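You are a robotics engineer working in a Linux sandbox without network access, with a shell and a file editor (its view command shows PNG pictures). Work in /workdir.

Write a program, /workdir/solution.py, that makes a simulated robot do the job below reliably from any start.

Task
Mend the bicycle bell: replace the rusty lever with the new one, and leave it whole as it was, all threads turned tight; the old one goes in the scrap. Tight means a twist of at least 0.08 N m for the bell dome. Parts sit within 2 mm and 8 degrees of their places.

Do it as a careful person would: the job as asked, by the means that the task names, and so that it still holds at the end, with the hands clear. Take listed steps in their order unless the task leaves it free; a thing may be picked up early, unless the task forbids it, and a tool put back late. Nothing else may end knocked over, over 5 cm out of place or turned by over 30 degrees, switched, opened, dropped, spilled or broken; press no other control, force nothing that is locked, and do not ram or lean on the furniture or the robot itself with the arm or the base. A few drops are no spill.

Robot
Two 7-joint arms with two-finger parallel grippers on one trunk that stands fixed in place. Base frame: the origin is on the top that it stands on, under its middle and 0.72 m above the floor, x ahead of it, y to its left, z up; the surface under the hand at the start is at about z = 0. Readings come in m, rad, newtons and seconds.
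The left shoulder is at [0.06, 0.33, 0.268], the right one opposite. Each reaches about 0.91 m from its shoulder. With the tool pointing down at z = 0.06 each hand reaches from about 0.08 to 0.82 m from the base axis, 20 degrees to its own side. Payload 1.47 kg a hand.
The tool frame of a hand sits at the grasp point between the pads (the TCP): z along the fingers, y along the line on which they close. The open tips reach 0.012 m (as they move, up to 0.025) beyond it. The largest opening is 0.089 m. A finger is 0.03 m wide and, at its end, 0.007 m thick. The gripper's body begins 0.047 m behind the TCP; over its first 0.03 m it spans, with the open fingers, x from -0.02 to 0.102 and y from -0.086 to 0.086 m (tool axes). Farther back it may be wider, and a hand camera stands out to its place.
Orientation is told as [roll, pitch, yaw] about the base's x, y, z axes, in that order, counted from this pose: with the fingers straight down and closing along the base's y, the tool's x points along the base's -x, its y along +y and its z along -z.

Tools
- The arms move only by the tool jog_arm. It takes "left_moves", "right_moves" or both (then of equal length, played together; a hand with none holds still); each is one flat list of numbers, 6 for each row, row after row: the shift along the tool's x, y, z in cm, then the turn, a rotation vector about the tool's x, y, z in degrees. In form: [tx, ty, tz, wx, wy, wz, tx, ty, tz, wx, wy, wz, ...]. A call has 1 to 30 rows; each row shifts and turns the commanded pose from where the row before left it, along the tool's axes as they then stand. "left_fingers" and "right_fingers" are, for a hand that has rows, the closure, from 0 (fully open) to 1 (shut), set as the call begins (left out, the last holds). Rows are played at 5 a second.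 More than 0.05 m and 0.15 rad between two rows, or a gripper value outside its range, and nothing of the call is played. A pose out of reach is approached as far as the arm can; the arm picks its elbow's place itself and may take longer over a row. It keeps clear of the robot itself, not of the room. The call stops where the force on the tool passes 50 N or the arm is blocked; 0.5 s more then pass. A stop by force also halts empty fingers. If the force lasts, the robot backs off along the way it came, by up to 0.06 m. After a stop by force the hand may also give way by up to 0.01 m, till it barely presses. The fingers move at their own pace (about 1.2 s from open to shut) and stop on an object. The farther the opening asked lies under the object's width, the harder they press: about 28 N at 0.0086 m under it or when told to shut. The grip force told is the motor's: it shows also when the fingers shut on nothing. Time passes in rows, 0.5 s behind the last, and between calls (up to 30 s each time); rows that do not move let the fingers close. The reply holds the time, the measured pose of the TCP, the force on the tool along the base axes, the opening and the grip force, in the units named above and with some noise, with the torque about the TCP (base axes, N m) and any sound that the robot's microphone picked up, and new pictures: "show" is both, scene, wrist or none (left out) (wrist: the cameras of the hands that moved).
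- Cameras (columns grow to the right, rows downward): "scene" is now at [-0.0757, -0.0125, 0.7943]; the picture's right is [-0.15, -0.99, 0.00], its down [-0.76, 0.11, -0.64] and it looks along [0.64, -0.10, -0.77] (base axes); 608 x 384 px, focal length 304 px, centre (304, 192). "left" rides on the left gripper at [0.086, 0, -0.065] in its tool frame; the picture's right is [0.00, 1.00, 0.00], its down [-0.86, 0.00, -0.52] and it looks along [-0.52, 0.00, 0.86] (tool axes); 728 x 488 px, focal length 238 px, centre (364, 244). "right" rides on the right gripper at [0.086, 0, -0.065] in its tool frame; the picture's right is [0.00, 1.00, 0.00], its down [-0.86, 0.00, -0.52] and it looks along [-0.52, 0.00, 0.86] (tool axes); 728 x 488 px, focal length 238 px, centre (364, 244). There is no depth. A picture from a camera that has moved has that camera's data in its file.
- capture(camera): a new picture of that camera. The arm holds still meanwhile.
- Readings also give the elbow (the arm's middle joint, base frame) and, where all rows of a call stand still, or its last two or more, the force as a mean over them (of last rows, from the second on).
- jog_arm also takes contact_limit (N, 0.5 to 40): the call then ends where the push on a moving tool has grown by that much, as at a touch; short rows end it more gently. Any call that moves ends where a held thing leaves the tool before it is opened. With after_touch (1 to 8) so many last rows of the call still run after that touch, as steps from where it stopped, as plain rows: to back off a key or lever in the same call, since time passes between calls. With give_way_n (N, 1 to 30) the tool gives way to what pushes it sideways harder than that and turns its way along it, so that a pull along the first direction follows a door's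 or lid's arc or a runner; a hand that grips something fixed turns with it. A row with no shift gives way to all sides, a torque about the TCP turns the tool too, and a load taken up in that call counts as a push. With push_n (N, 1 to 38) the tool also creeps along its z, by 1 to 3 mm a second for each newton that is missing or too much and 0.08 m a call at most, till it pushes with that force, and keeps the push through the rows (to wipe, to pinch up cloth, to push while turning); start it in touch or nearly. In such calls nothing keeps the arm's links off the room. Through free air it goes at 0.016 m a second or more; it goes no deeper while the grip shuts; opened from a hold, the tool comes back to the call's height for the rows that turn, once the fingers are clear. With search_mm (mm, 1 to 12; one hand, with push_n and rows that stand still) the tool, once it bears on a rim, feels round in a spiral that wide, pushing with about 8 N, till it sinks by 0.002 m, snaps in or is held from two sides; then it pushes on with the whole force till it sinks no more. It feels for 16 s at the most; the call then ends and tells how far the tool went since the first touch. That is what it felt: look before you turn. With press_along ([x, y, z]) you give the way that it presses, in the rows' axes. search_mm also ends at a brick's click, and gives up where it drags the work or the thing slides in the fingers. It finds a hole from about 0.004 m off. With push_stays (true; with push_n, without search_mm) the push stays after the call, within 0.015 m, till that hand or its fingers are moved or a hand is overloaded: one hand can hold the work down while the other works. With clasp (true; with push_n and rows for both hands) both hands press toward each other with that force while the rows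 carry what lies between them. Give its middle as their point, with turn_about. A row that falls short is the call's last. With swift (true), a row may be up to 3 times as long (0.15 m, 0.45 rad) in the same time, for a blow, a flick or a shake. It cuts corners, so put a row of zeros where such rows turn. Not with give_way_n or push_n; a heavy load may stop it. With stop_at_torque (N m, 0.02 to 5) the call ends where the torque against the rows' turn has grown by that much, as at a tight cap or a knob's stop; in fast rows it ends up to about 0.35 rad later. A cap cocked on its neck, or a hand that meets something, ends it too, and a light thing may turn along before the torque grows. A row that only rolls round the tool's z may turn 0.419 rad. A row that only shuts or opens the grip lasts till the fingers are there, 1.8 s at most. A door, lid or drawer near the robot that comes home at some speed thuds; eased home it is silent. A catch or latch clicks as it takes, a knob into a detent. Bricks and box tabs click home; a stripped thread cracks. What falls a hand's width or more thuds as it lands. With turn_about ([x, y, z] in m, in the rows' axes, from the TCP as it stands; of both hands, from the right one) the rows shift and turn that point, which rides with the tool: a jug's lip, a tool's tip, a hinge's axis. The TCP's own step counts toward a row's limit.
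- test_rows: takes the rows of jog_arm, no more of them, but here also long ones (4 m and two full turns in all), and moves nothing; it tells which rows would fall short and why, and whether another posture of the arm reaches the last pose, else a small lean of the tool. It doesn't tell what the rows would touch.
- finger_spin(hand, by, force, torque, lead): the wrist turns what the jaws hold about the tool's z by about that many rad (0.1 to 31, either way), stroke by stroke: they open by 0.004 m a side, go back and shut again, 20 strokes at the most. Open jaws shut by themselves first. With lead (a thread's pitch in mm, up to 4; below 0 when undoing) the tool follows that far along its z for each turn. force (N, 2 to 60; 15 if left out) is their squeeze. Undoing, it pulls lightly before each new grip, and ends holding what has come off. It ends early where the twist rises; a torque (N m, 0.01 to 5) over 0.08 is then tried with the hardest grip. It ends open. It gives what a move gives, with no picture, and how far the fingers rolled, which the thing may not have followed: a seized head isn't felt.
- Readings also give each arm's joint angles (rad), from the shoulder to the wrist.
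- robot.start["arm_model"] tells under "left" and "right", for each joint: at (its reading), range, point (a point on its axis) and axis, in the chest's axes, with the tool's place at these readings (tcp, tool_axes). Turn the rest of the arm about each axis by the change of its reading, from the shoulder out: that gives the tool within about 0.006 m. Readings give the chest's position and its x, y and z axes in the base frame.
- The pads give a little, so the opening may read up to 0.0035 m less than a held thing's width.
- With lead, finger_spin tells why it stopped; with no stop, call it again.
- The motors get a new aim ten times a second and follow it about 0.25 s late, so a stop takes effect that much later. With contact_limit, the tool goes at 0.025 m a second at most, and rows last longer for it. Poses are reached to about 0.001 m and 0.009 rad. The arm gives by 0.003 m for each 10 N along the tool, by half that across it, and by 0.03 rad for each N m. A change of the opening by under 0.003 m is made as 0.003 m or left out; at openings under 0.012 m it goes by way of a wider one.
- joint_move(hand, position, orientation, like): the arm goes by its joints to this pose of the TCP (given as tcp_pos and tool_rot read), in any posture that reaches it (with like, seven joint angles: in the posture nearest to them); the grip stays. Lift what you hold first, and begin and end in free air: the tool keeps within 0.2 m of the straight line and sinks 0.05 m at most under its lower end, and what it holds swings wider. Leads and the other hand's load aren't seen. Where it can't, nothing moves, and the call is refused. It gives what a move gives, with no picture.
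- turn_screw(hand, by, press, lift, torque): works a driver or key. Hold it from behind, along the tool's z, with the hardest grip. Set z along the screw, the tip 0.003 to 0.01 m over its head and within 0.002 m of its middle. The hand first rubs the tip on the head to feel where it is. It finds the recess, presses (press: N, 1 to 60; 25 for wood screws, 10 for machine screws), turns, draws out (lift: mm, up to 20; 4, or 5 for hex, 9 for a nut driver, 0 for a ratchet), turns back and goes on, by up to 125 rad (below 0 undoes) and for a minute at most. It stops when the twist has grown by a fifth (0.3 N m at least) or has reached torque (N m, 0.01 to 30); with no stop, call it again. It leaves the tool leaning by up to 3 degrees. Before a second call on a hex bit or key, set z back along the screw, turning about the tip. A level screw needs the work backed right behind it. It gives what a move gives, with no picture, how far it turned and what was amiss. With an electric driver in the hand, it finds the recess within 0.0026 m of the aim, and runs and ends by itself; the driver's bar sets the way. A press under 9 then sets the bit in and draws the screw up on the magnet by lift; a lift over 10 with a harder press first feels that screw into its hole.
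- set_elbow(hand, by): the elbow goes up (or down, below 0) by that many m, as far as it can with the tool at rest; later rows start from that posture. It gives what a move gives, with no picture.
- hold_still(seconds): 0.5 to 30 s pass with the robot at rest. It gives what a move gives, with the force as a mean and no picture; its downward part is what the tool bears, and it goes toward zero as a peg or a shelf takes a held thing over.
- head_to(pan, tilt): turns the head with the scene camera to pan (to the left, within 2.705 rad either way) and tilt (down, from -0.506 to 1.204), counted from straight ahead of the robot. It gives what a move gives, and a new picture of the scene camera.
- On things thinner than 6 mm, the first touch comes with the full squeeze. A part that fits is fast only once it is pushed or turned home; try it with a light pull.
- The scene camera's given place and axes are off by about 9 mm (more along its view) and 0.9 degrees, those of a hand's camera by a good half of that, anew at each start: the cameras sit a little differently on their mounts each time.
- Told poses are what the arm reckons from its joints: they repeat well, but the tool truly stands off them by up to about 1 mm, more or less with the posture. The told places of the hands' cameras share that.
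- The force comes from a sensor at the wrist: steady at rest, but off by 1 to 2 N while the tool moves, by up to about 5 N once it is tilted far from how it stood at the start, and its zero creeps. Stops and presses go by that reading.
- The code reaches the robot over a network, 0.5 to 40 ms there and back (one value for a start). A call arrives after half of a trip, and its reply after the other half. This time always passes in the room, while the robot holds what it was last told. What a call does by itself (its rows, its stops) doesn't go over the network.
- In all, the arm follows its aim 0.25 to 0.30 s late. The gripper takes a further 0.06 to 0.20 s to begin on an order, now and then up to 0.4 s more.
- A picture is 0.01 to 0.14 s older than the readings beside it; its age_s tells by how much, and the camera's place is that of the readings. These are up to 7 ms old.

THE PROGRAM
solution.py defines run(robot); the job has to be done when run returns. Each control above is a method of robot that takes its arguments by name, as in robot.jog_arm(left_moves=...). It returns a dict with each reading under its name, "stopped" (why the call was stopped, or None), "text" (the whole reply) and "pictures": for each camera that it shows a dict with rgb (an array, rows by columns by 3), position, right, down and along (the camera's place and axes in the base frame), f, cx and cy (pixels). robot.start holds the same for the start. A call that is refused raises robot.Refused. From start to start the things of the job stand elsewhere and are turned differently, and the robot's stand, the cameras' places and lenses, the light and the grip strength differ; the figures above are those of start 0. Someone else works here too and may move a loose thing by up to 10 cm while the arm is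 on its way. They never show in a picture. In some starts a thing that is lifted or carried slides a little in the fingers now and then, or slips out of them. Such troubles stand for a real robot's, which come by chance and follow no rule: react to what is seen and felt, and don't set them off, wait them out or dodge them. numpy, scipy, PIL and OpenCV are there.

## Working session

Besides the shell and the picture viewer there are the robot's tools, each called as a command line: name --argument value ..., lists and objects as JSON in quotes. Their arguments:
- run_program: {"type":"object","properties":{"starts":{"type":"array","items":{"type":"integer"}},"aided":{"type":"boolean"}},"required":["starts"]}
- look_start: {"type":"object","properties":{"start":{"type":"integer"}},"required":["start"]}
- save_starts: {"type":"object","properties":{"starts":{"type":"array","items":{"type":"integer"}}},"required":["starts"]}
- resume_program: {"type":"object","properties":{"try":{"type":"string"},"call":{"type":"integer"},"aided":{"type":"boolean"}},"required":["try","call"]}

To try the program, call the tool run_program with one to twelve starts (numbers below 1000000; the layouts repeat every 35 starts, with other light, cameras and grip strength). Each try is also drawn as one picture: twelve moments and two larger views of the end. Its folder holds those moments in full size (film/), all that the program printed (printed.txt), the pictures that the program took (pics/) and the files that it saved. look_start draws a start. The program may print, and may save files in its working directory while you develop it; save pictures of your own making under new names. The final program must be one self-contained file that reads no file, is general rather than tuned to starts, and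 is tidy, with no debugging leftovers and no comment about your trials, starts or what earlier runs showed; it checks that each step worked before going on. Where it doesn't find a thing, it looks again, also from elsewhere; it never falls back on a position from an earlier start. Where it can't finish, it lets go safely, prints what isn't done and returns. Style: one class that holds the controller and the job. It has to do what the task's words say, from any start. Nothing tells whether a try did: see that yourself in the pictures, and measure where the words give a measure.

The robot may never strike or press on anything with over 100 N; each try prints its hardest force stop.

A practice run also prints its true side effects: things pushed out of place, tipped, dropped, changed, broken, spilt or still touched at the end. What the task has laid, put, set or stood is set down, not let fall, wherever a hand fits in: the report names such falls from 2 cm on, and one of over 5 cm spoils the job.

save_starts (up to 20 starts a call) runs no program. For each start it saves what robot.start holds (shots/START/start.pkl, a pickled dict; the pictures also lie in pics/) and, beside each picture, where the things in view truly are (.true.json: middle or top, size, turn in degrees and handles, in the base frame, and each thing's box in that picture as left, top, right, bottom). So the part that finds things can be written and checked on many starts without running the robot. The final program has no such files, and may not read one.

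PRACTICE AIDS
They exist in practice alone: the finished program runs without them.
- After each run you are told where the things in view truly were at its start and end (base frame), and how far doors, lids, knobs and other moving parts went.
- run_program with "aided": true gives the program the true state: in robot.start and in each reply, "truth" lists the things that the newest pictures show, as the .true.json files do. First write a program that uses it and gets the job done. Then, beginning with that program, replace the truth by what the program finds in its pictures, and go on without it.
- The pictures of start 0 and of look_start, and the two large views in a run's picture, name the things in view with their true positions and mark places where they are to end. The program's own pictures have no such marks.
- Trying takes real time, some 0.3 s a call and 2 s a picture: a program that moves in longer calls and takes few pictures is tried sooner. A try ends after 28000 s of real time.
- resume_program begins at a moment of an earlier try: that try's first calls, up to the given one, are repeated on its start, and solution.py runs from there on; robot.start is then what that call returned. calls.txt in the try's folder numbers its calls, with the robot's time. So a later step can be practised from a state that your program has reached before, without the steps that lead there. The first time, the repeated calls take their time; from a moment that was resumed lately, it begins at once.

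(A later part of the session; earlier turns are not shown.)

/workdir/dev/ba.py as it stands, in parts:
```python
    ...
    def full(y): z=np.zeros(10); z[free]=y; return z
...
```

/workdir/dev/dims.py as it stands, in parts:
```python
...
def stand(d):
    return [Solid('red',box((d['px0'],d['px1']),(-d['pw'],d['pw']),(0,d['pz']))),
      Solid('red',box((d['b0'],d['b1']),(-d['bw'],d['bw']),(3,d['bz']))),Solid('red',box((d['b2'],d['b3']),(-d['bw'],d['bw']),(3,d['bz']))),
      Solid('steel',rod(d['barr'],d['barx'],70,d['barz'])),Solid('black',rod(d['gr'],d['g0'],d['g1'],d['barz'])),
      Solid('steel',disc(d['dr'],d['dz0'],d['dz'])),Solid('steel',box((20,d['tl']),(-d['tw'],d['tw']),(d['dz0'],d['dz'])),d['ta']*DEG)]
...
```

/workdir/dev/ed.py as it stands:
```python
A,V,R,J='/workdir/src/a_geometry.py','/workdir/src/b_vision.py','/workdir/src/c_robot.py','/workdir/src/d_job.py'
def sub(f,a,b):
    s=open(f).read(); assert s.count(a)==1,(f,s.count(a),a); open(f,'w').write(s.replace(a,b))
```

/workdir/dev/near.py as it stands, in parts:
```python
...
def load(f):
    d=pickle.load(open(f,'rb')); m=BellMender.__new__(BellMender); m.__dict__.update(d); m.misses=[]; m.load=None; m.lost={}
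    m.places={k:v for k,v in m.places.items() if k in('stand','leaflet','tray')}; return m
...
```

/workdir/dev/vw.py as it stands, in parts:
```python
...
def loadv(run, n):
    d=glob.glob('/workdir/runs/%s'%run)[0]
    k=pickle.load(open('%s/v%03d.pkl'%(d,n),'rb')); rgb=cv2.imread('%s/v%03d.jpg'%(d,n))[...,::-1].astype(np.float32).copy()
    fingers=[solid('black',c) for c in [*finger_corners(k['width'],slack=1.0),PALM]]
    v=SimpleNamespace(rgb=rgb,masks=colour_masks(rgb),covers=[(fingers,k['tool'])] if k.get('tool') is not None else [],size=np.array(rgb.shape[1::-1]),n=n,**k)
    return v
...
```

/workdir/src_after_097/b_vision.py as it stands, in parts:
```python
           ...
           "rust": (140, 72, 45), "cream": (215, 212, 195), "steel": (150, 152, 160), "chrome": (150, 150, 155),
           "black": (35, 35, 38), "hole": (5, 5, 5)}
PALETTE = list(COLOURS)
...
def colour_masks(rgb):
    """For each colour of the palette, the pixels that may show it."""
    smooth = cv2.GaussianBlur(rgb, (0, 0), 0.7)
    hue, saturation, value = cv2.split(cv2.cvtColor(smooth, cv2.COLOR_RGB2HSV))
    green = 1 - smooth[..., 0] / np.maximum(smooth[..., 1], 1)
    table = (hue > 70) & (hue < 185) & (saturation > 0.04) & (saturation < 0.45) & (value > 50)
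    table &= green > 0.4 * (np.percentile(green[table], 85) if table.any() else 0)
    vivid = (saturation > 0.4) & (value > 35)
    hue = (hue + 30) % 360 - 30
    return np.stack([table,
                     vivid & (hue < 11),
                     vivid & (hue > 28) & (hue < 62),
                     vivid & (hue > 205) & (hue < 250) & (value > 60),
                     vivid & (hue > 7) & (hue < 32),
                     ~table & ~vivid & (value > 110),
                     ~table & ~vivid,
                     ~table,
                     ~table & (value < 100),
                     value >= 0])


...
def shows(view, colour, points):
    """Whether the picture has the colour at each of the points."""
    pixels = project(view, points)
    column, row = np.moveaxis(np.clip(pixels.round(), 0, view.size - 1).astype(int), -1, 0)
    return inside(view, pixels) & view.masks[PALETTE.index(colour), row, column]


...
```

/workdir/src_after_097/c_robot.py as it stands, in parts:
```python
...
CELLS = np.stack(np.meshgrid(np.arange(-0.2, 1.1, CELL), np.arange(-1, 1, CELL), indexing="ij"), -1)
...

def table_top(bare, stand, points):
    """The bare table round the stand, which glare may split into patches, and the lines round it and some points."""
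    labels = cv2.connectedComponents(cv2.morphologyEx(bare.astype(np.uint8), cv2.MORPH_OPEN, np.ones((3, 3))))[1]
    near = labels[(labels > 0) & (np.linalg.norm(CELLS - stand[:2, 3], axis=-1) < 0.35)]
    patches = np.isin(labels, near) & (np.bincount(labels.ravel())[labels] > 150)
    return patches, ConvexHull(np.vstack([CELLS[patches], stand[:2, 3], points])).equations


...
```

View /workdir/view/a.png

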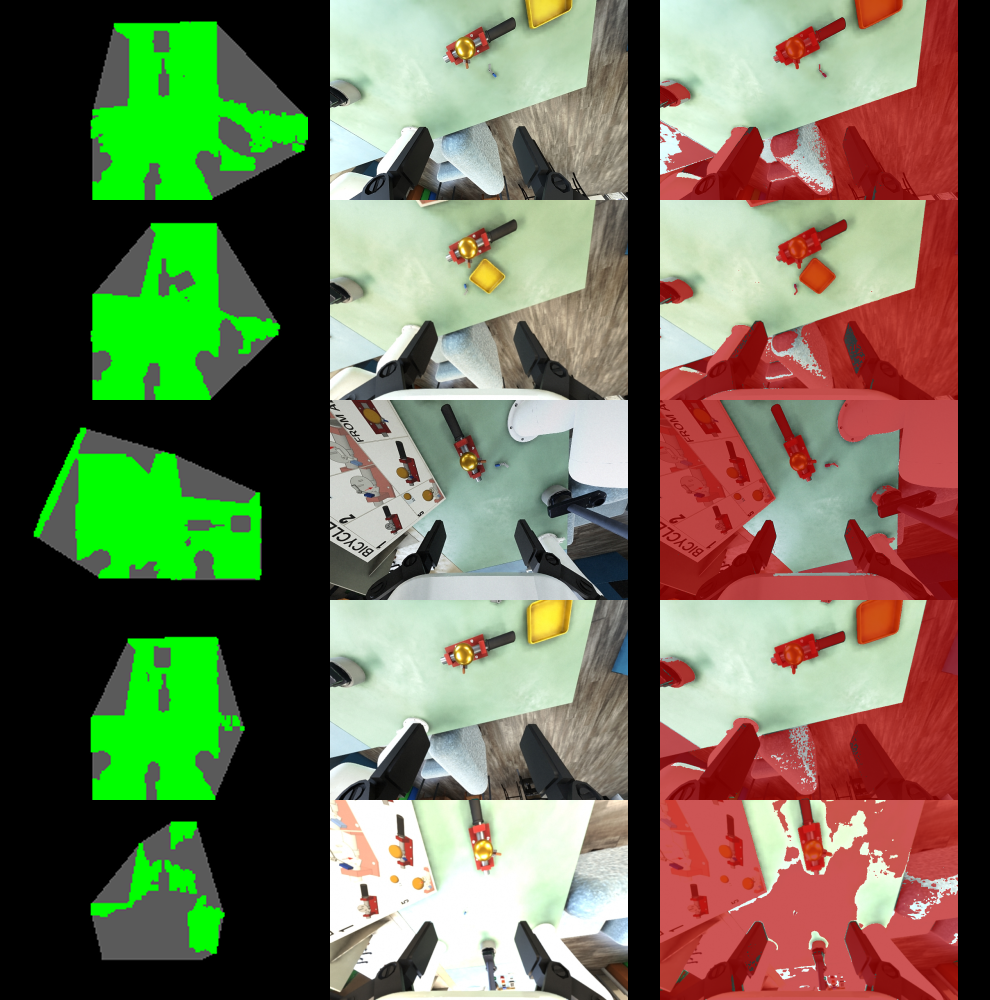

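```bash
cd /workdir && python3 - <<'E'
exec(open('/workdir/dev/ed.py').read())
sub(V,'''           "black": (35, 35, 38), "hole": (5, 5, 5)}''','''           "black": (35, 35, 38), "hole": (5, 5, 5), "green": (155, 190, 165), "glare": (255, 255, 255)}''')
sub(V,'''    """For each colour of the palette, the pixels that may show it."""''','''    """For each colour of the palette, the pixels that may show it.

    green is the table where it is told from bluish things for sure; glare are large areas that are burnt out.
    """''')
sub(V,'''    vivid = (saturation > 0.4) & (value > 35)
''','''    sure = table & (hue < (np.median(hue[table]) + 18 if table.any() else 0))
    burnt = (smooth[..., 1] > 248) & (saturation < 0.15)
    areas = cv2.connectedComponents(burnt.astype(np.uint8))[1]
    vivid = (saturation > 0.4) & (value > 35)
''')
sub(V,'''                     value >= 0])''','''                     value >= 0,
                     sure,
                     burnt & (np.bincount(areas.ravel())[areas] > 4000)])''')
sub(R,'''def table_top(bare, stand, points):
    """The bare table round the stand, which glare may split into patches, and the lines round it and some points."""
    labels = cv2.connectedComponents(cv2.morphologyEx(bare.astype(np.uint8), cv2.MORPH_OPEN, np.ones((3, 3))))[1]
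    near = labels[(labels > 0) & (np.linalg.norm(CELLS - stand[:2, 3], axis=-1) < 0.35)]
    patches = np.isin(labels, near) & (np.bincount(labels.ravel())[labels] > 150)
    return patches, ConvexHull(np.vstack([CELLS[patches], stand[:2, 3], points])).equations
''','''def cells_in(colour, views, level):
    """The cells at which any of the pictures shows a colour."""
    points = np.dstack([CELLS, np.full(CELLS.shape[:2], level)])
    return np.any([shows(view, colour, points) for view in views], 0)


def table_edges(views, stand, points):
    """The lines round some points and the table near the stand, which glare may split into patches."""
    green = cells_in("green", views, stand[2, 3]).astype(np.uint8)
    labels = cv2.connectedComponents(cv2.morphologyEx(green, cv2.MORPH_OPEN, np.ones((7, 7))))[1]
    near = labels[(labels > 0) & (np.linalg.norm(CELLS - stand[:2, 3], axis=-1) < 0.45)]
    return ConvexHull(np.vstack([CELLS[np.isin(labels, near)], stand[:2, 3], points])).equations
''')
E
cat > dev/hulls2.py <<'E'
exec(open('/workdir/dev/vw.py').read())
from scipy.spatial import HalfspaceIntersection
import collections
from multiprocessing import Pool
D=np.array([(np.cos(a),np.sin(a)) for a in np.arange(8)*np.pi/4])
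def one(d):
    f=sorted(glob.glob(d+'/m0[01]*.pkl'))
    if len(f)<10 or not os.path.exists(d+'/v000.jpg') or int(f[0][-8:-4])>15: return
    m=pickle.load(open(f[9],'rb')); st=m['places']['stand']; s=st[:2,3]
    vs=[loadv(os.path.basename(d),n) for n in range(4)]
    out=[]
    for E in (m['table_edges'],table_edges(vs,st,[(.06,.33),(.06,-.33)])):
        try: out.append((HalfspaceIntersection(E,s*.9+np.array([.02,0])).intersections@D.T).max(0))
        except Exception: out.append(np.zeros(8))
    return '%.2f,%.2f'%tuple(s),os.path.basename(d),out
ds=[d for d in sorted(glob.glob('runs/*_start*')) if int(os.path.basename(d)[:3])>=63]
res=collections.defaultdict(list)
for r in Pool(4).map(one,ds):
    if r: res[r[0]].append(r)
for k,L in res.items():
    A=np.array([l[2] for l in L]); med=np.median(A[:,0],0); print(k,len(L),med.round(2))
    for l in L:
        e=np.round((np.array(l[2])-med)*100).astype(int)
        if e[0].max()>4 or e[1].max()>3 or (e[1]-np.minimum(e[0],0)).min()<-5: print('  ',l[1],*e[0],'|',*e[1])
E
python3 dev/hulls2.py
```

```text
0.51,0.27 19 [1.02 0.95 0.81 0.29 0.2  0.25 0.53 0.52]
   063_start317 -13 0 2 -4 0 18 -10 0 | -15 -1 -16 -10 -24 -6 -20 -1
   064_start1017 0 0 0 1 0 0 0 1 | -2 -1 -7 -7 0 -1 -4 -1
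   064_start1021 0 0 -1 0 0 0 0 0 | -3 -1 -8 -10 -7 -4 -6 -1
   064_start1052 0 0 0 0 0 -1 -1 0 | -3 0 -6 -10 -5 -1 -3 -1
   064_start1056 0 0 0 0 0 -1 -1 0 | -1 1 -5 -7 0 -1 -3 0
   064_start1087 0 0 -2 -1 0 0 0 1 | -2 1 -6 -10 -4 1 -1 0
   064_start1091 0 0 0 0 0 9 0 30 | -2 1 -5 -10 -4 0 -4 1
   076_start1122 0 0 1 0 0 0 0 1 | -3 -1 -8 -10 -6 -2 -4 -1
   076_start1126 0 0 2 -1 0 -1 0 0 | -1 1 -2 -8 -5 0 -2 0
   077_start1157 0 0 2 -3 0 -1 0 -1 | -2 0 -6 -10 -6 -3 -5 -1
   085_start1192 0 0 0 1 0 0 -1 1 | -2 0 -5 -10 -4 -1 -2 0
   085_start1196 0 1 2 -4 0 0 0 0 | -3 -1 -5 -4 0 -3 -6 -1
   091_start1192 0 0 1 1 0 0 0 1 | -2 0 -5 -10 -4 -1 -2 0
   091_start1231 0 1 -2 1 0 -1 -1 0 | -1 1 -4 -10 -4 1 0 1
   092_start1192 0 0 1 1 0 0 0 1 | -2 0 -5 -10 -5 0 -2 -1
   092_start1231 0 0 -1 0 0 -1 0 0 | -1 1 -4 -10 -4 2 0 1
   093_start1227 0 0 1 4 0 1 0 2 | -2 0 -6 -10 -7 -4 -8 -1
   100_start496 -1 0 0 -4 0 0 -1 0 | -2 0 -5 -10 -6 -1 -3 0
0.55,-0.07 37 [0.95 0.78 0.4  0.42 0.2  0.41 0.42 0.96]
   065_start1022 0 7 0 0 0 -1 0 1 | 0 2 -2 -1 0 -1 -1 -1
   065_start1032 0 8 0 1 0 -1 0 1 | 0 4 -1 0 0 -1 0 0
   066_start1038 0 8 0 0 0 -1 0 0 | 0 6 0 1 0 -1 0 1
   076_start1127 0 7 0 0 0 0 0 0 | 0 4 -2 -1 0 -1 0 0
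   077_start1174 -1 -11 0 0 0 1 40 -1 | 0 -13 1 1 0 -2 0 0
   091_start1202 0 4 0 1 0 -1 0 1 | 1 3 0 1 0 -11 0 1
   091_start1207 0 6 0 1 0 21 58 -1 | 1 4 2 2 0 -1 1 1
   092_start1207 0 6 0 0 0 20 58 0 | 1 4 2 2 0 -1 1 1
   093_start1213 0 9 0 1 0 0 0 -1 | 1 6 -1 0 0 0 0 1
   093_start1244 0 -11 0 0 0 0 0 -1 | 0 -13 -1 0 0 -10 0 -1
   100_start506 0 -15 0 -23 -26 -19 4 -9 | -1 -20 -7 -23 -26 -22 0 -11
   100_start513 0 9 0 1 0 0 22 0 | 1 6 1 1 0 -1 1 1
0.28,-0.30 38 [0.74 0.87 0.5  0.3  0.07 0.54 0.7  0.99]
   065_start1023 0 -1 1 1 6 -1 -1 -9 | 0 1 1 0 1 0 0 -13
   065_start1028 0 -1 0 0 0 0 0 -1 | 0 -1 -2 -3 -1 -1 -1 -7
   066_start1039 0 -1 0 1 2 -1 -1 -4 | -1 -1 -1 -1 0 -1 -1 -10
   091_start1035 17 11 27 9 0 0 0 -16 | 0 0 -1 -1 -1 -1 -1 -19
   092_start1035 18 11 29 11 0 0 0 -16 | 0 0 -1 -1 -1 -1 -1 -19
   093_start1211 0 0 1 1 6 -1 -1 -9 | 0 -1 0 -1 0 0 0 -15
0.44,0.13 10 [0.95 0.8  0.73 0.25 0.2  0.4  0.67 0.58]
   064_start1042 0 0 -1 0 0 1 1 18 | 1 2 1 2 0 3 0 1
   064_start1077 0 0 -1 0 0 1 0 5 | -2 1 -3 1 0 1 -4 -1
   093_start1252 0 0 1 0 0 0 1 1 | -3 -1 -4 -1 -22 -6 -16 -2
   097_start1357 0 0 1 0 0 0 0 0 | -1 1 -3 1 -21 -1 -7 0
   097_start1392 0 0 1 1 0 0 0 -1 | -2 1 -1 1 0 -1 -6 -1
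0.45,-0.07 4 [0.85 0.71 0.4  0.42 0.2  0.42 0.44 0.89]
   076_start1146 0 0 0 0 0 0 15 0 | 1 0 -2 -1 0 -2 -2 0
   085_start1216 0 0 0 0 0 0 -3 0 | 1 -2 -7 -5 0 -1 -2 1
```

```bash
cd /workdir; wc -l src/*.py; diff -r src src_after_097 | head -150; md5sum solution.py
```

```text
  226 src/a_geometry.py
  288 src/b_vision.py
  337 src/c_robot.py
  943 src/d_job.py
 1794 total
diff -r src/b_vision.py src_after_097/b_vision.py
7c7
<            "black": (35, 35, 38), "hole": (5, 5, 5), "green": (155, 190, 165), "glare": (255, 255, 255)}
---
>            "black": (35, 35, 38), "hole": (5, 5, 5)}
13,16c13
<     """For each colour of the palette, the pixels that may show it.
< 
<     green is the table where it is told from bluish things for sure; glare are large areas that are burnt out.
<     """
---
>     """For each colour of the palette, the pixels that may show it."""
22,24d18
<     sure = table & (hue < (np.median(hue[table]) + 18 if table.any() else 0))
<     burnt = (smooth[..., 1] > 248) & (saturation < 0.15)
<     areas = cv2.connectedComponents(burnt.astype(np.uint8))[1]
36,38c30
<                      value >= 0,
<                      sure,
<                      burnt & (np.bincount(areas.ravel())[areas] > 4000)])
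---
>                      value >= 0])
diff -r src/c_robot.py src_after_097/c_robot.py
41,52c41,46
< def cells_in(colour, views, level):
<     """The cells at which any of the pictures shows a colour."""
<     points = np.dstack([CELLS, np.full(CELLS.shape[:2], level)])
<     return np.any([shows(view, colour, points) for view in views], 0)
< 
< 
< def table_edges(views, stand, points):
<     """The lines round some points and the table near the stand, which glare may split into patches."""
<     green = cells_in("green", views, stand[2, 3]).astype(np.uint8)
<     labels = cv2.connectedComponents(cv2.morphologyEx(green, cv2.MORPH_OPEN, np.ones((7, 7))))[1]
<     near = labels[(labels > 0) & (np.linalg.norm(CELLS - stand[:2, 3], axis=-1) < 0.45)]
<     return ConvexHull(np.vstack([CELLS[np.isin(labels, near)], stand[:2, 3], points])).equations
---
> def table_top(bare, stand, points):
>     """The bare table round the stand, which glare may split into patches, and the lines round it and some points."""
>     labels = cv2.connectedComponents(cv2.morphologyEx(bare.astype(np.uint8), cv2.MORPH_OPEN, np.ones((3, 3))))[1]
>     near = labels[(labels > 0) & (np.linalg.norm(CELLS - stand[:2, 3], axis=-1) < 0.35)]
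>     patches = np.isin(labels, near) & (np.bincount(labels.ravel())[labels] > 150)
>     return patches, ConvexHull(np.vstack([CELLS[patches], stand[:2, 3], points])).equations
be67ba86a8b76a75992a851327606bd7  solution.py
```

```bash
cd /workdir; cat src/c_robot.py
```

```text
# ---------------------------------------------------------------- the table top

CELL = 0.01
CELLS = np.stack(np.meshgrid(np.arange(-0.2, 1.1, CELL), np.arange(-1, 1, CELL), indexing="ij"), -1)


def leaflet_likeness(views, place):
    """How well a pose explains the pictures: the face is pale with red drawings, and hides the table."""
    x, z = np.meshgrid(np.arange(-0.2, 0.21, 0.01), np.arange(0.01, 0.26, 0.01))
    face = apply(place, np.stack([x, -0.097 + 0.57 * z, z], -1))
    pale, red, table = (np.any([shows(view, colour, face) for view in views], 0).mean()
                        for colour in ("cream", "red", "table"))
    return pale * min(red / 0.01, 1) * (1 - table) ** 4


def find_leaflet(views, bare, stand):
    """The pose of the leaflet that faces the stand, by its footprint in the bare table; None if it is not seen."""
    grid = np.stack(np.meshgrid(*[np.arange(-28, 29) * CELL] * 2, indexing="ij"), -1)
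    best, found = 0.08, None
    for yaw in np.arange(0, 360, 3) * DEG:
        x, y = np.moveaxis(grid @ turn(z=yaw)[:2, :2], -1, 0)
        front, depth = np.abs(x) < 0.21, np.abs(y + 0.047) < 0.05
        zones = (front & depth, front & (np.abs(y + 0.112) < 0.015), depth & (np.abs(np.abs(x) - 0.225) < 0.015))
        under, before, beside = (cv2.filter2D(bare.astype(np.float32), -1, zone / zone.sum()) for zone in zones)
        x, y = np.moveaxis((stand[:2, 3] - CELLS) @ turn(z=yaw)[:2, :2], -1, 0)
        scores = (1 - under) ** 2 * before * (0.5 + beside) / 1.5 * (np.abs(x) < -1.5 * y) * (np.hypot(x, y) < 0.6)
        for row, column in np.argwhere((scores == cv2.dilate(scores, np.ones((15, 15)))) & (scores > 0.25)):
            place = shift(*CELLS[row, column], stand[2, 3]) @ turn(z=yaw)
            score = scores[row, column] * leaflet_likeness(views, place)
            if score > best:
                best, found = score, place
    if found is None:
        return None
    fits = [fit(views, SHAPES["leaflet"], found @ at(x), (20, 5, 0, 0, 0, 2), reaches=(20, 10, 5, 3))
            for x in (0, -25, 25)]
    return max(fits, key=lambda result: result[1])[0]


def cells_in(colour, views, level):
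    """The cells at which any of the pictures shows a colour."""
    points = np.dstack([CELLS, np.full(CELLS.shape[:2], level)])
    return np.any([shows(view, colour, points) for view in views], 0)


def table_edges(views, stand, points):
    """The lines round some points and the table near the stand, which glare may split into patches."""
    green = cells_in("green", views, stand[2, 3]).astype(np.uint8)
    labels = cv2.connectedComponents(cv2.morphologyEx(green, cv2.MORPH_OPEN, np.ones((7, 7))))[1]
    near = labels[(labels > 0) & (np.linalg.norm(CELLS - stand[:2, 3], axis=-1) < 0.45)]
    return ConvexHull(np.vstack([CELLS[np.isin(labels, near)], stand[:2, 3], points])).equations


def is_littered(view, spot, bodies):
    """Whether a picture shows something on the table round a spot, other than the bodies."""
    grid = np.array([(x, y, 0) for x, y in product(range(-44, 45, 2), repeat=2) if np.hypot(x, y) < 45])
    points = apply(spot, grid * MM)
    pixels = project(view, points)
    hidden = cv2.dilate(paint(view, [*bodies, *view.covers], (0, 0), view.size), np.ones((9, 9)))
    seen = inside(view, pixels)
    column, row = pixels[seen].round().astype(int).T
    return np.sum((hidden[row, column] == 0) & ~shows(view, "table", points[seen])) > 30


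# ---------------------------------------------------------------- the robot's shape

HANDS = ("left", "right")
WIDEST = 0.089
FINGER = 15 * MM
UPPER_ARM, FOREARM, WRIST_BACK, WRIST_SIDE = 0.298, 0.351, 0.247, 0.076
PALM = box((-33, 33), (-55, 55), (-58, -45))


def tip_reach(opening):
    """How far the fingertips stand out beyond the TCP."""
    return np.interp(opening, [0, 0.008, 0.02, 0.04, 0.058, 0.07, WIDEST],
                     [24.6, 25.5, 25.7, 24.6, 21.9, 19.1, 12.6]) * MM


def finger_corners(opening, slack=0.0):
    """The eight corners, in mm and tool axes, of each finger and of its linkage."""
    half, tip, side = opening / 2 / MM - slack, tip_reach(opening) / MM + slack, FINGER / MM + slack
    finger = ((half, half + 7 + 2 * slack, tip), (half, half + 14 + 2 * slack, tip - 45))
    linkage = ((half, half + 22, tip - 45), (0, 55 + 0.7 * half, -70))
    return [[(x, sign * y, z) for x in (-side, side) for inner, outer, z in levels for y in (inner, outer)]
            for levels in (finger, linkage) for sign in (-1, 1)]


def hand_points(opening):
    """Points that fill the fingers, the gripper's body and its camera, in tool axes."""
    body = box((-58, 40), (-70, 70), (-85, -170))
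    camera = [(x, y, z) for front, z in ((82, -47), (120, -95)) for x in (-20, front) for y in (-45, 45)]
    return np.concatenate([FILL @ corners for corners in [*finger_corners(opening), body, camera]]) * MM


def arm_points(shoulder, tool):
    """Points along an arm with its elbow up, from the shoulder to the gripper; None beyond its reach."""
    back = tool[:3, 3] - WRIST_BACK * tool[:3, 2]
    away = (back - shoulder) * [1, 1, 0]
    away -= (away @ tool[:3, 2]) * tool[:3, 2]
    wrist = back - WRIST_SIDE * away / np.linalg.norm(away)
    length = np.linalg.norm(wrist - shoulder)
    if not 0.14 < length < 0.635:
        return None
    along = (wrist - shoulder) / length
    upward = np.array([0, 0, 1]) - along[2] * along
    share = (UPPER_ARM ** 2 + length ** 2 - FOREARM ** 2) / (2 * length)
    elbow = shoulder + share * along + np.sqrt(UPPER_ARM ** 2 - share ** 2) * upward / np.linalg.norm(upward)
    joints = [shoulder, elbow, wrist, back, (back + tool[:3, 3]) / 2]
    return np.concatenate([np.linspace(a, b, 8) for a, b in zip(joints, joints[1:])])


def wrist_stretched(arm, tool):
    """Whether the hand leans out so far that it comes in line with the forearm, where the wrist flips over."""
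    away, forearm = tool[:2, 3] - arm[0, :2], (arm[15] - arm[8]) / FOREARM
    radius = np.linalg.norm(away)
    return (forearm @ tool[:3, 2] > np.cos(24 * DEG)
            or tool[:2, 2] @ away / radius > np.sin(np.interp(radius, [0.55, 0.8], [33, 47]) * DEG))


def to_polar(shoulder, tool):
    """A tool pose as radius, azimuth and height about a shoulder, twist, roll and pitch.

    The twist runs from 0 to a full turn, as the last joint does, which cannot pass 0.
    """
    x, y = tool[:2, 3] - shoulder[:2]
    azimuth = np.arctan2(y, x)
    local = turn(z=-azimuth) @ tool @ DOWN
    lean = lean_of(local[:3, 2])
    twist = yaw_of(turn(*-lean) @ local) % (2 * np.pi)
    return np.array([np.hypot(x, y), azimuth, tool[2, 3], twist, *apply(turn(z=-twist), lean)[:2]])


def from_polar(shoulder, radius, azimuth, height, twist, *lean):
    return shift(*shoulder[:2], height) @ turn(z=azimuth) @ shift(radius) @ turn(z=twist) @ turn(*lean) @ DOWN


def sweep(start, end, height, bowed):
    """Polar poses in small steps at a height from over one to over another.

    If bowed, the way is higher in its middle and nearer to an easy reach, and the hand is upright there.
    """
    change, lean = end - start, max(np.hypot(*start[4:]), np.hypot(*end[4:]))
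    shifts = (np.hypot(change[0], change[1] * max(start[0], end[0])) + 0.4 * bowed) / 0.03
    turns = (abs(change[1] + change[3]) + np.hypot(*change[4:]) + np.pi * lean * bowed) / 0.12
    places = np.linspace(start, end, int(max(shifts, turns)) + 2)
    arch = np.sin(np.linspace(0, np.pi, len(places))) * bowed
    places[:, 0] += arch * np.clip(0.45 - places[:, 0], -0.1, 0.1)
    places[:, 2] = height + 0.07 * arch
    places[:, 4:] *= 1 - arch[:, None]
    return places


def outward(lean, twist):
    """The roll and the pitch with which the fingers point away from the shoulder."""
    return apply(turn(z=-twist), (0, -lean, 0))[:2]


# ---------------------------------------------------------------- the parts of the bell

# seat: its pose in the stand; tips: where the fingertips take it; width: the opening that holds it;
# pin: how high over its seat it meets its pin; period: the turn after which it looks the same, 0 if round;
# pinches: pairs of points by which it can be held.
Part = namedtuple("Part", "seat tips width pin period pinches")

# tool: the tool's pose in the part; width: the opening expected on the part; least: the least that counts as a hold;
# opening, shut: the openings that are asked for to come at the part and to hold it.
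Grip = namedtuple("Grip", "tool width least opening shut")

LEVER = Part(PIVOT, at(30, 0, 4.3), 7 * MM, 8 * MM, 360 * DEG,
             [((28, -3.5, 7), (28, 3.5, 7)), ((28, -3.5, 13), (28, 3.5, 13)), ((28, 0, 0), (28, 0, 14)),
              ((36, 0, 7), (-19.1, 12.4, 1.2)), ((0, 3.5, 0), (0, 3.5, 6.1)), ((0, -3.5, 0), (0, -3.5, 6.1))])
PARTS = {"dome": Part(CAP, at(z=2.8), 57 * MM, 6 * MM, 0, [((0, -28.5, 5), (0, 28.5, 5))]),
         "striker": Part(POST, at(-6, 0, 11.3, 180), 10.8 * MM, 24.9 * MM, 180 * DEG,
                         [((0, -5.4, 12), (0, 5.4, 12)), ((-21.9, 0, 14.5), (21.9, 0, 14.5))]),
         "gear": Part(AXLE, at(-4, 0, 4), 19.6 * MM, 10.4 * MM, 0, [((0, -9.8, 7.2), (0, 9.8, 7.2))]),
         "rusty lever": LEVER,
         "new lever": LEVER}

# The directions in a thing that may point up when it lies at rest.
UP, UNDER = (0, 0, 1), (0, 0, -1)
LEVER_RESTS = [UP, (0, 1, 0), (-0.31, -0.95, 0), (0.29, 0, -0.96), (0, -0.56, -0.83)]
RESTS = {"dome": [UP, UNDER],
         "striker": [UP, UNDER, (0, 1, 0.11), (-0.63, 0, 0.78)],
         "gear": [UP, UNDER, (0.68, 0, 0.73), (1, 0, 0)],
         "rusty lever": LEVER_RESTS,
         "new lever": LEVER_RESTS,
         "tray": [UP]}

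# Poses in the stand in which a dropped part is not found by its colours: the dome hung on the post by its rim,
# and the pale gear on the pale base.
GEAR_FLIP = at(z=12.1) @ DOWN
PERCHES = {"dome": [at(yaw=yaw) @ at(6, 0, 64.7) @ turn(y=65 * DEG) for yaw in range(0, 360, 30)],
           "gear": [spot @ side for side in (np.eye(4), GEAR_FLIP) for spot in (PIVOT @ at(z=6.1), *(
               POST @ at(x, y) for x, y in product(range(-24, 25, 8), repeat=2) if np.hypot(x, y) < 25))]}

DOME_TOP = 96.6 * MM            # over the table
TRAY_FLOOR = 4 * MM
PLAY = 11 * MM                  # by which the fingers open wider than a part
ROOM = {"leaflet": 25 * MM}     # the distance that is kept from a thing, where it is more than usual
ARM_ROOM = 0.07                 # the distance that the middle line of an arm keeps from all things
SHOULDER_ROOM = 0.13            # how far a shoulder sweeps round its middle
BACK = shift(z=-0.045)          # from where the tool comes at a loose part
LIFT = 0.035                    # how high a part is carried over where it is to go
HOVER = 0.06                    # how high the tool waits over the bell and the tray
HIGH = 0.33                     # the height that clears everything on the table
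STROKE = 45 * DEG               # how far the hand turns to either side as it works the thread
RESERVE = 5 * DEG               # of the thread, left unused before its hard stop
TIGHT = 0.115                   # N m, safely over the 0.08 that is asked
CAUGHT = 0.2                    # N m, at the end of a stroke that should have run freely
ATTEMPTS = 15                   # for each step of the job


def grip_of(tool, width, firm=True):
    least = width - 3 * MM if firm else 3 * MM
    return Grip(tool, width, least, width + PLAY, max(least - 7 * MM, 0))


def fitting_grips(name):
    """The grips, in a part's axes, with which it goes in and out of the bell; the best first."""
    part, grips = PARTS[name], []
    for yaw, pitch in product((0, np.pi), (0,) if name == "dome" else (0, -6 * DEG, 6 * DEG)):
        tips = part.tips @ turn(z=yaw) @ shift(z=FINGER * abs(np.sin(pitch))) @ DOWN @ turn(y=pitch)
        grips.append(grip_of(tips @ shift(z=-tip_reach(part.width)), part.width))
    return grips


def spins(name):
    """The turns about its axis that leave a part as it is; the smallest first."""
    step = round(PARTS[name].period / DEG) or 30
    return [at(yaw=yaw) for yaw in sorted(range(0, 360, step), key=lambda yaw: abs(wrap(yaw, 360)))]


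def turned_like(name, place, other):
    """Of the poses in which a part looks the same, the one that is turned most like another pose."""
    angle, period = difference(place, other)[5], PARTS[name].period
    return place @ turn(z=angle - (wrap(angle, period) if period else 0))


def gear_end(view, place, side):
    """How far one end of the gear stands out over its wheel, by its dark hole, and how its brightness ripples."""
    lengths, angles = np.meshgrid(np.arange(1.5, 7.5, 0.1), np.arange(0, 360, 5) * DEG, indexing="ij")

    def rings(radius):
        points = np.stack([radius * np.cos(angles), radius * np.sin(angles), 7.25 + side * (1.25 + lengths)], -1)
        pixels = project(view, apply(place, points * MM)).astype(np.float32)
        return cv2.remap(view.rgb, pixels, None, cv2.INTER_CUBIC).mean(2)

    best = (rings(2.8) - rings(1.6)).mean(1).argmax()
    return lengths[best, 0], np.abs(np.fft.rfft(rings(3.9)[best]))[9:11].max() / 36


def gear_is_reversed(views, place):
    """Whether the gear's ends are mixed up in a pose: its pinion is longer than its hub, and has teeth."""
    votes = 0
    for view in views:
        wheel = fit([view], SHAPES["gear"][:1], place, (3, 3, 0, 0, 0, 0))[0]
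        sight = apply(inverse(wheel), view.camera[:3, 3])
        side, slant = np.sign(sight[2]), np.arccos(abs(sight[2]) / np.linalg.norm(sight))
        if slant < 55 * DEG:
            length, ripple = gear_end(view, wheel, side)
            votes += side * np.tanh(np.log(ripple / 3 + 1e-6) + (length - 3.9) / 0.43 * (slant > 20 * DEG))
    return votes > 0


def setting_pitch(name, held, width):
    """The pitch at which the hand sets a part down best, upright and from no height, and how bad that is."""
    pitches = np.arange(-42, 73) * DEG
    ups = np.array([np.sin(pitches), 0 * pitches, -np.cos(pitches)])
    tilts = np.arccos(np.clip(held[:3, 2] @ ups, -1, 1))
    falls = (apply(held, corners_of(SHAPES[name])) @ ups).min(0) - (hand_points(width) @ ups).min(0)
    costs = (tilts + 0.1 * np.abs(pitches)) / DEG + (np.maximum(falls, 0) / (6 * MM)) ** 2
    return pitches[costs.argmin()], costs.min()


def pinch_grips(name, place, ends):
    """Cost, tool pose and width of each grip on two points of a part that keeps off the rest of it and the ground.

    The fingers close level or, where one point is much higher, also straight along the line between the two.
    """
    x, y, z = ends[1] - ends[0]
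    slope, corners = np.arctan2(z, np.hypot(x, y)), apply(place, corners_of(SHAPES[name]))
    rolls = () if abs(slope) > 22 * DEG else (0.0, slope) if abs(slope) > 9 * DEG else (0.0,)
    pitches, asides = (0, 15, -15, 30, -30, -42, 45, 58, 68), (0, 4, -4, 8, -8, 11, -11)
    for roll, side in product(rolls, (1, -1)):
        width = np.hypot(x, y) / np.cos(roll)
        tip, hand = tip_reach(width), hand_points(width)
        middle = pose(ends.mean(0)) @ turn(z=np.arctan2(-side * x, side * y)) @ turn(x=side * roll) @ DOWN
        for pitch, aside in product(pitches, asides):
            tool = middle @ turn(y=pitch * DEG) @ shift(aside * MM, 0, -tip)
            across, _, along = apply(inverse(tool), ends).T
            room = (apply(tool, hand)[:, 2].min() - corners[:, 2].min() - 0.8 * MM) / np.cos(pitch * DEG)
            hold = min(5 * MM, tip + room - along.max())
            tool = tool @ shift(z=along.max() + hold - tip)
            x_off, y_off, depth = apply(inverse(tool), corners).T
            in_the_way = (np.abs(x_off) < FINGER + MM) & (np.abs(y_off) > width / 2 + 2 * MM) & (depth < tip + MM)
            if hold > 1.8 * MM and np.abs(across).max() < 12 * MM and not in_the_way.any():
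                cost = setting_pitch(name, inverse(tool) @ place, width)[1] - 2 * hold / MM
                yield cost + 0.1 * abs(pitch) + 0.2 * abs(aside) + 30 * (abs(aside) > 8), inverse(place) @ tool, width


def span_of(corners, direction):
    """Where two faces that close along a level direction meet a body, as points straight across from each other."""
    along = corners @ direction
    middle = np.mean([corners[np.abs(along - end) < 0.5 * MM].mean(0) for end in (along.min(), along.max())], 0)
    return middle + np.outer((-0.5, 0.5), direction) * np.ptp(along)


def loose_grips(name, place):
    """The grips, in a part's axes, that take it however it lies.

    Those come first that can set it down most upright, and those last that just close on its outermost points.
    """
    lean, corners = lean_of(place[2, :3]), apply(place, corners_of(SHAPES[name]))
    facing = place @ turn(z=np.arctan2(-lean[0], lean[1]) * (PARTS[name].period == 0))
    firm = [apply(facing @ spin, np.array(ends) * MM)
            for spin in spins(name) if spin[0, 0] > -0.1 for ends in PARTS[name].pinches]
    rough = [span_of(corners, at(yaw=yaw)[:3, 0]) for yaw in range(0, 180, 20)]
    for pinches in (firm, rough):
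        rated = sorted((grip for ends in pinches for grip in pinch_grips(name, place, ends)), key=lambda grip: grip[0])
        yield from (grip_of(tool, width, pinches is firm) for _, tool, width in rated)


def presses(name, place):
    """Tool poses with the shut fingertips on top of one piece of a part and off the rest; the most upright first."""
    pieces = [apply(place, piece.corners) for piece in SHAPES[name]]
    tops = np.unique([piece[piece[:, 2] > piece[:, 2].max() - MM].mean(0).round(3) for piece in pieces], axis=0)
    tip, hand = np.array(box((-10, 10), (-4, 4), (0,))) * MM + [0, 0, tip_reach(0)], hand_points(0)
    for lean, heading, yaw in product((0, 15, 30, 45, 60), range(0, 360, 30), range(0, 360, 30)):
        tool = at(yaw=heading) @ turn(y=lean * DEG) @ at(yaw=yaw) @ DOWN
        corners = apply(tool, tip)
        lowest = corners[corners[:, 2] < corners[:, 2].min() + MM].mean(0)
        for top in sorted(tops, key=lambda top: -top[2]) if lean or not heading else ():
            target = pose(top - lowest) @ tool
            if gap(apply(shift(z=MM + 8 * MM * np.sin(lean * DEG)) @ target, hand), SHAPES[name], place, MM) > 0:
                yield target
```

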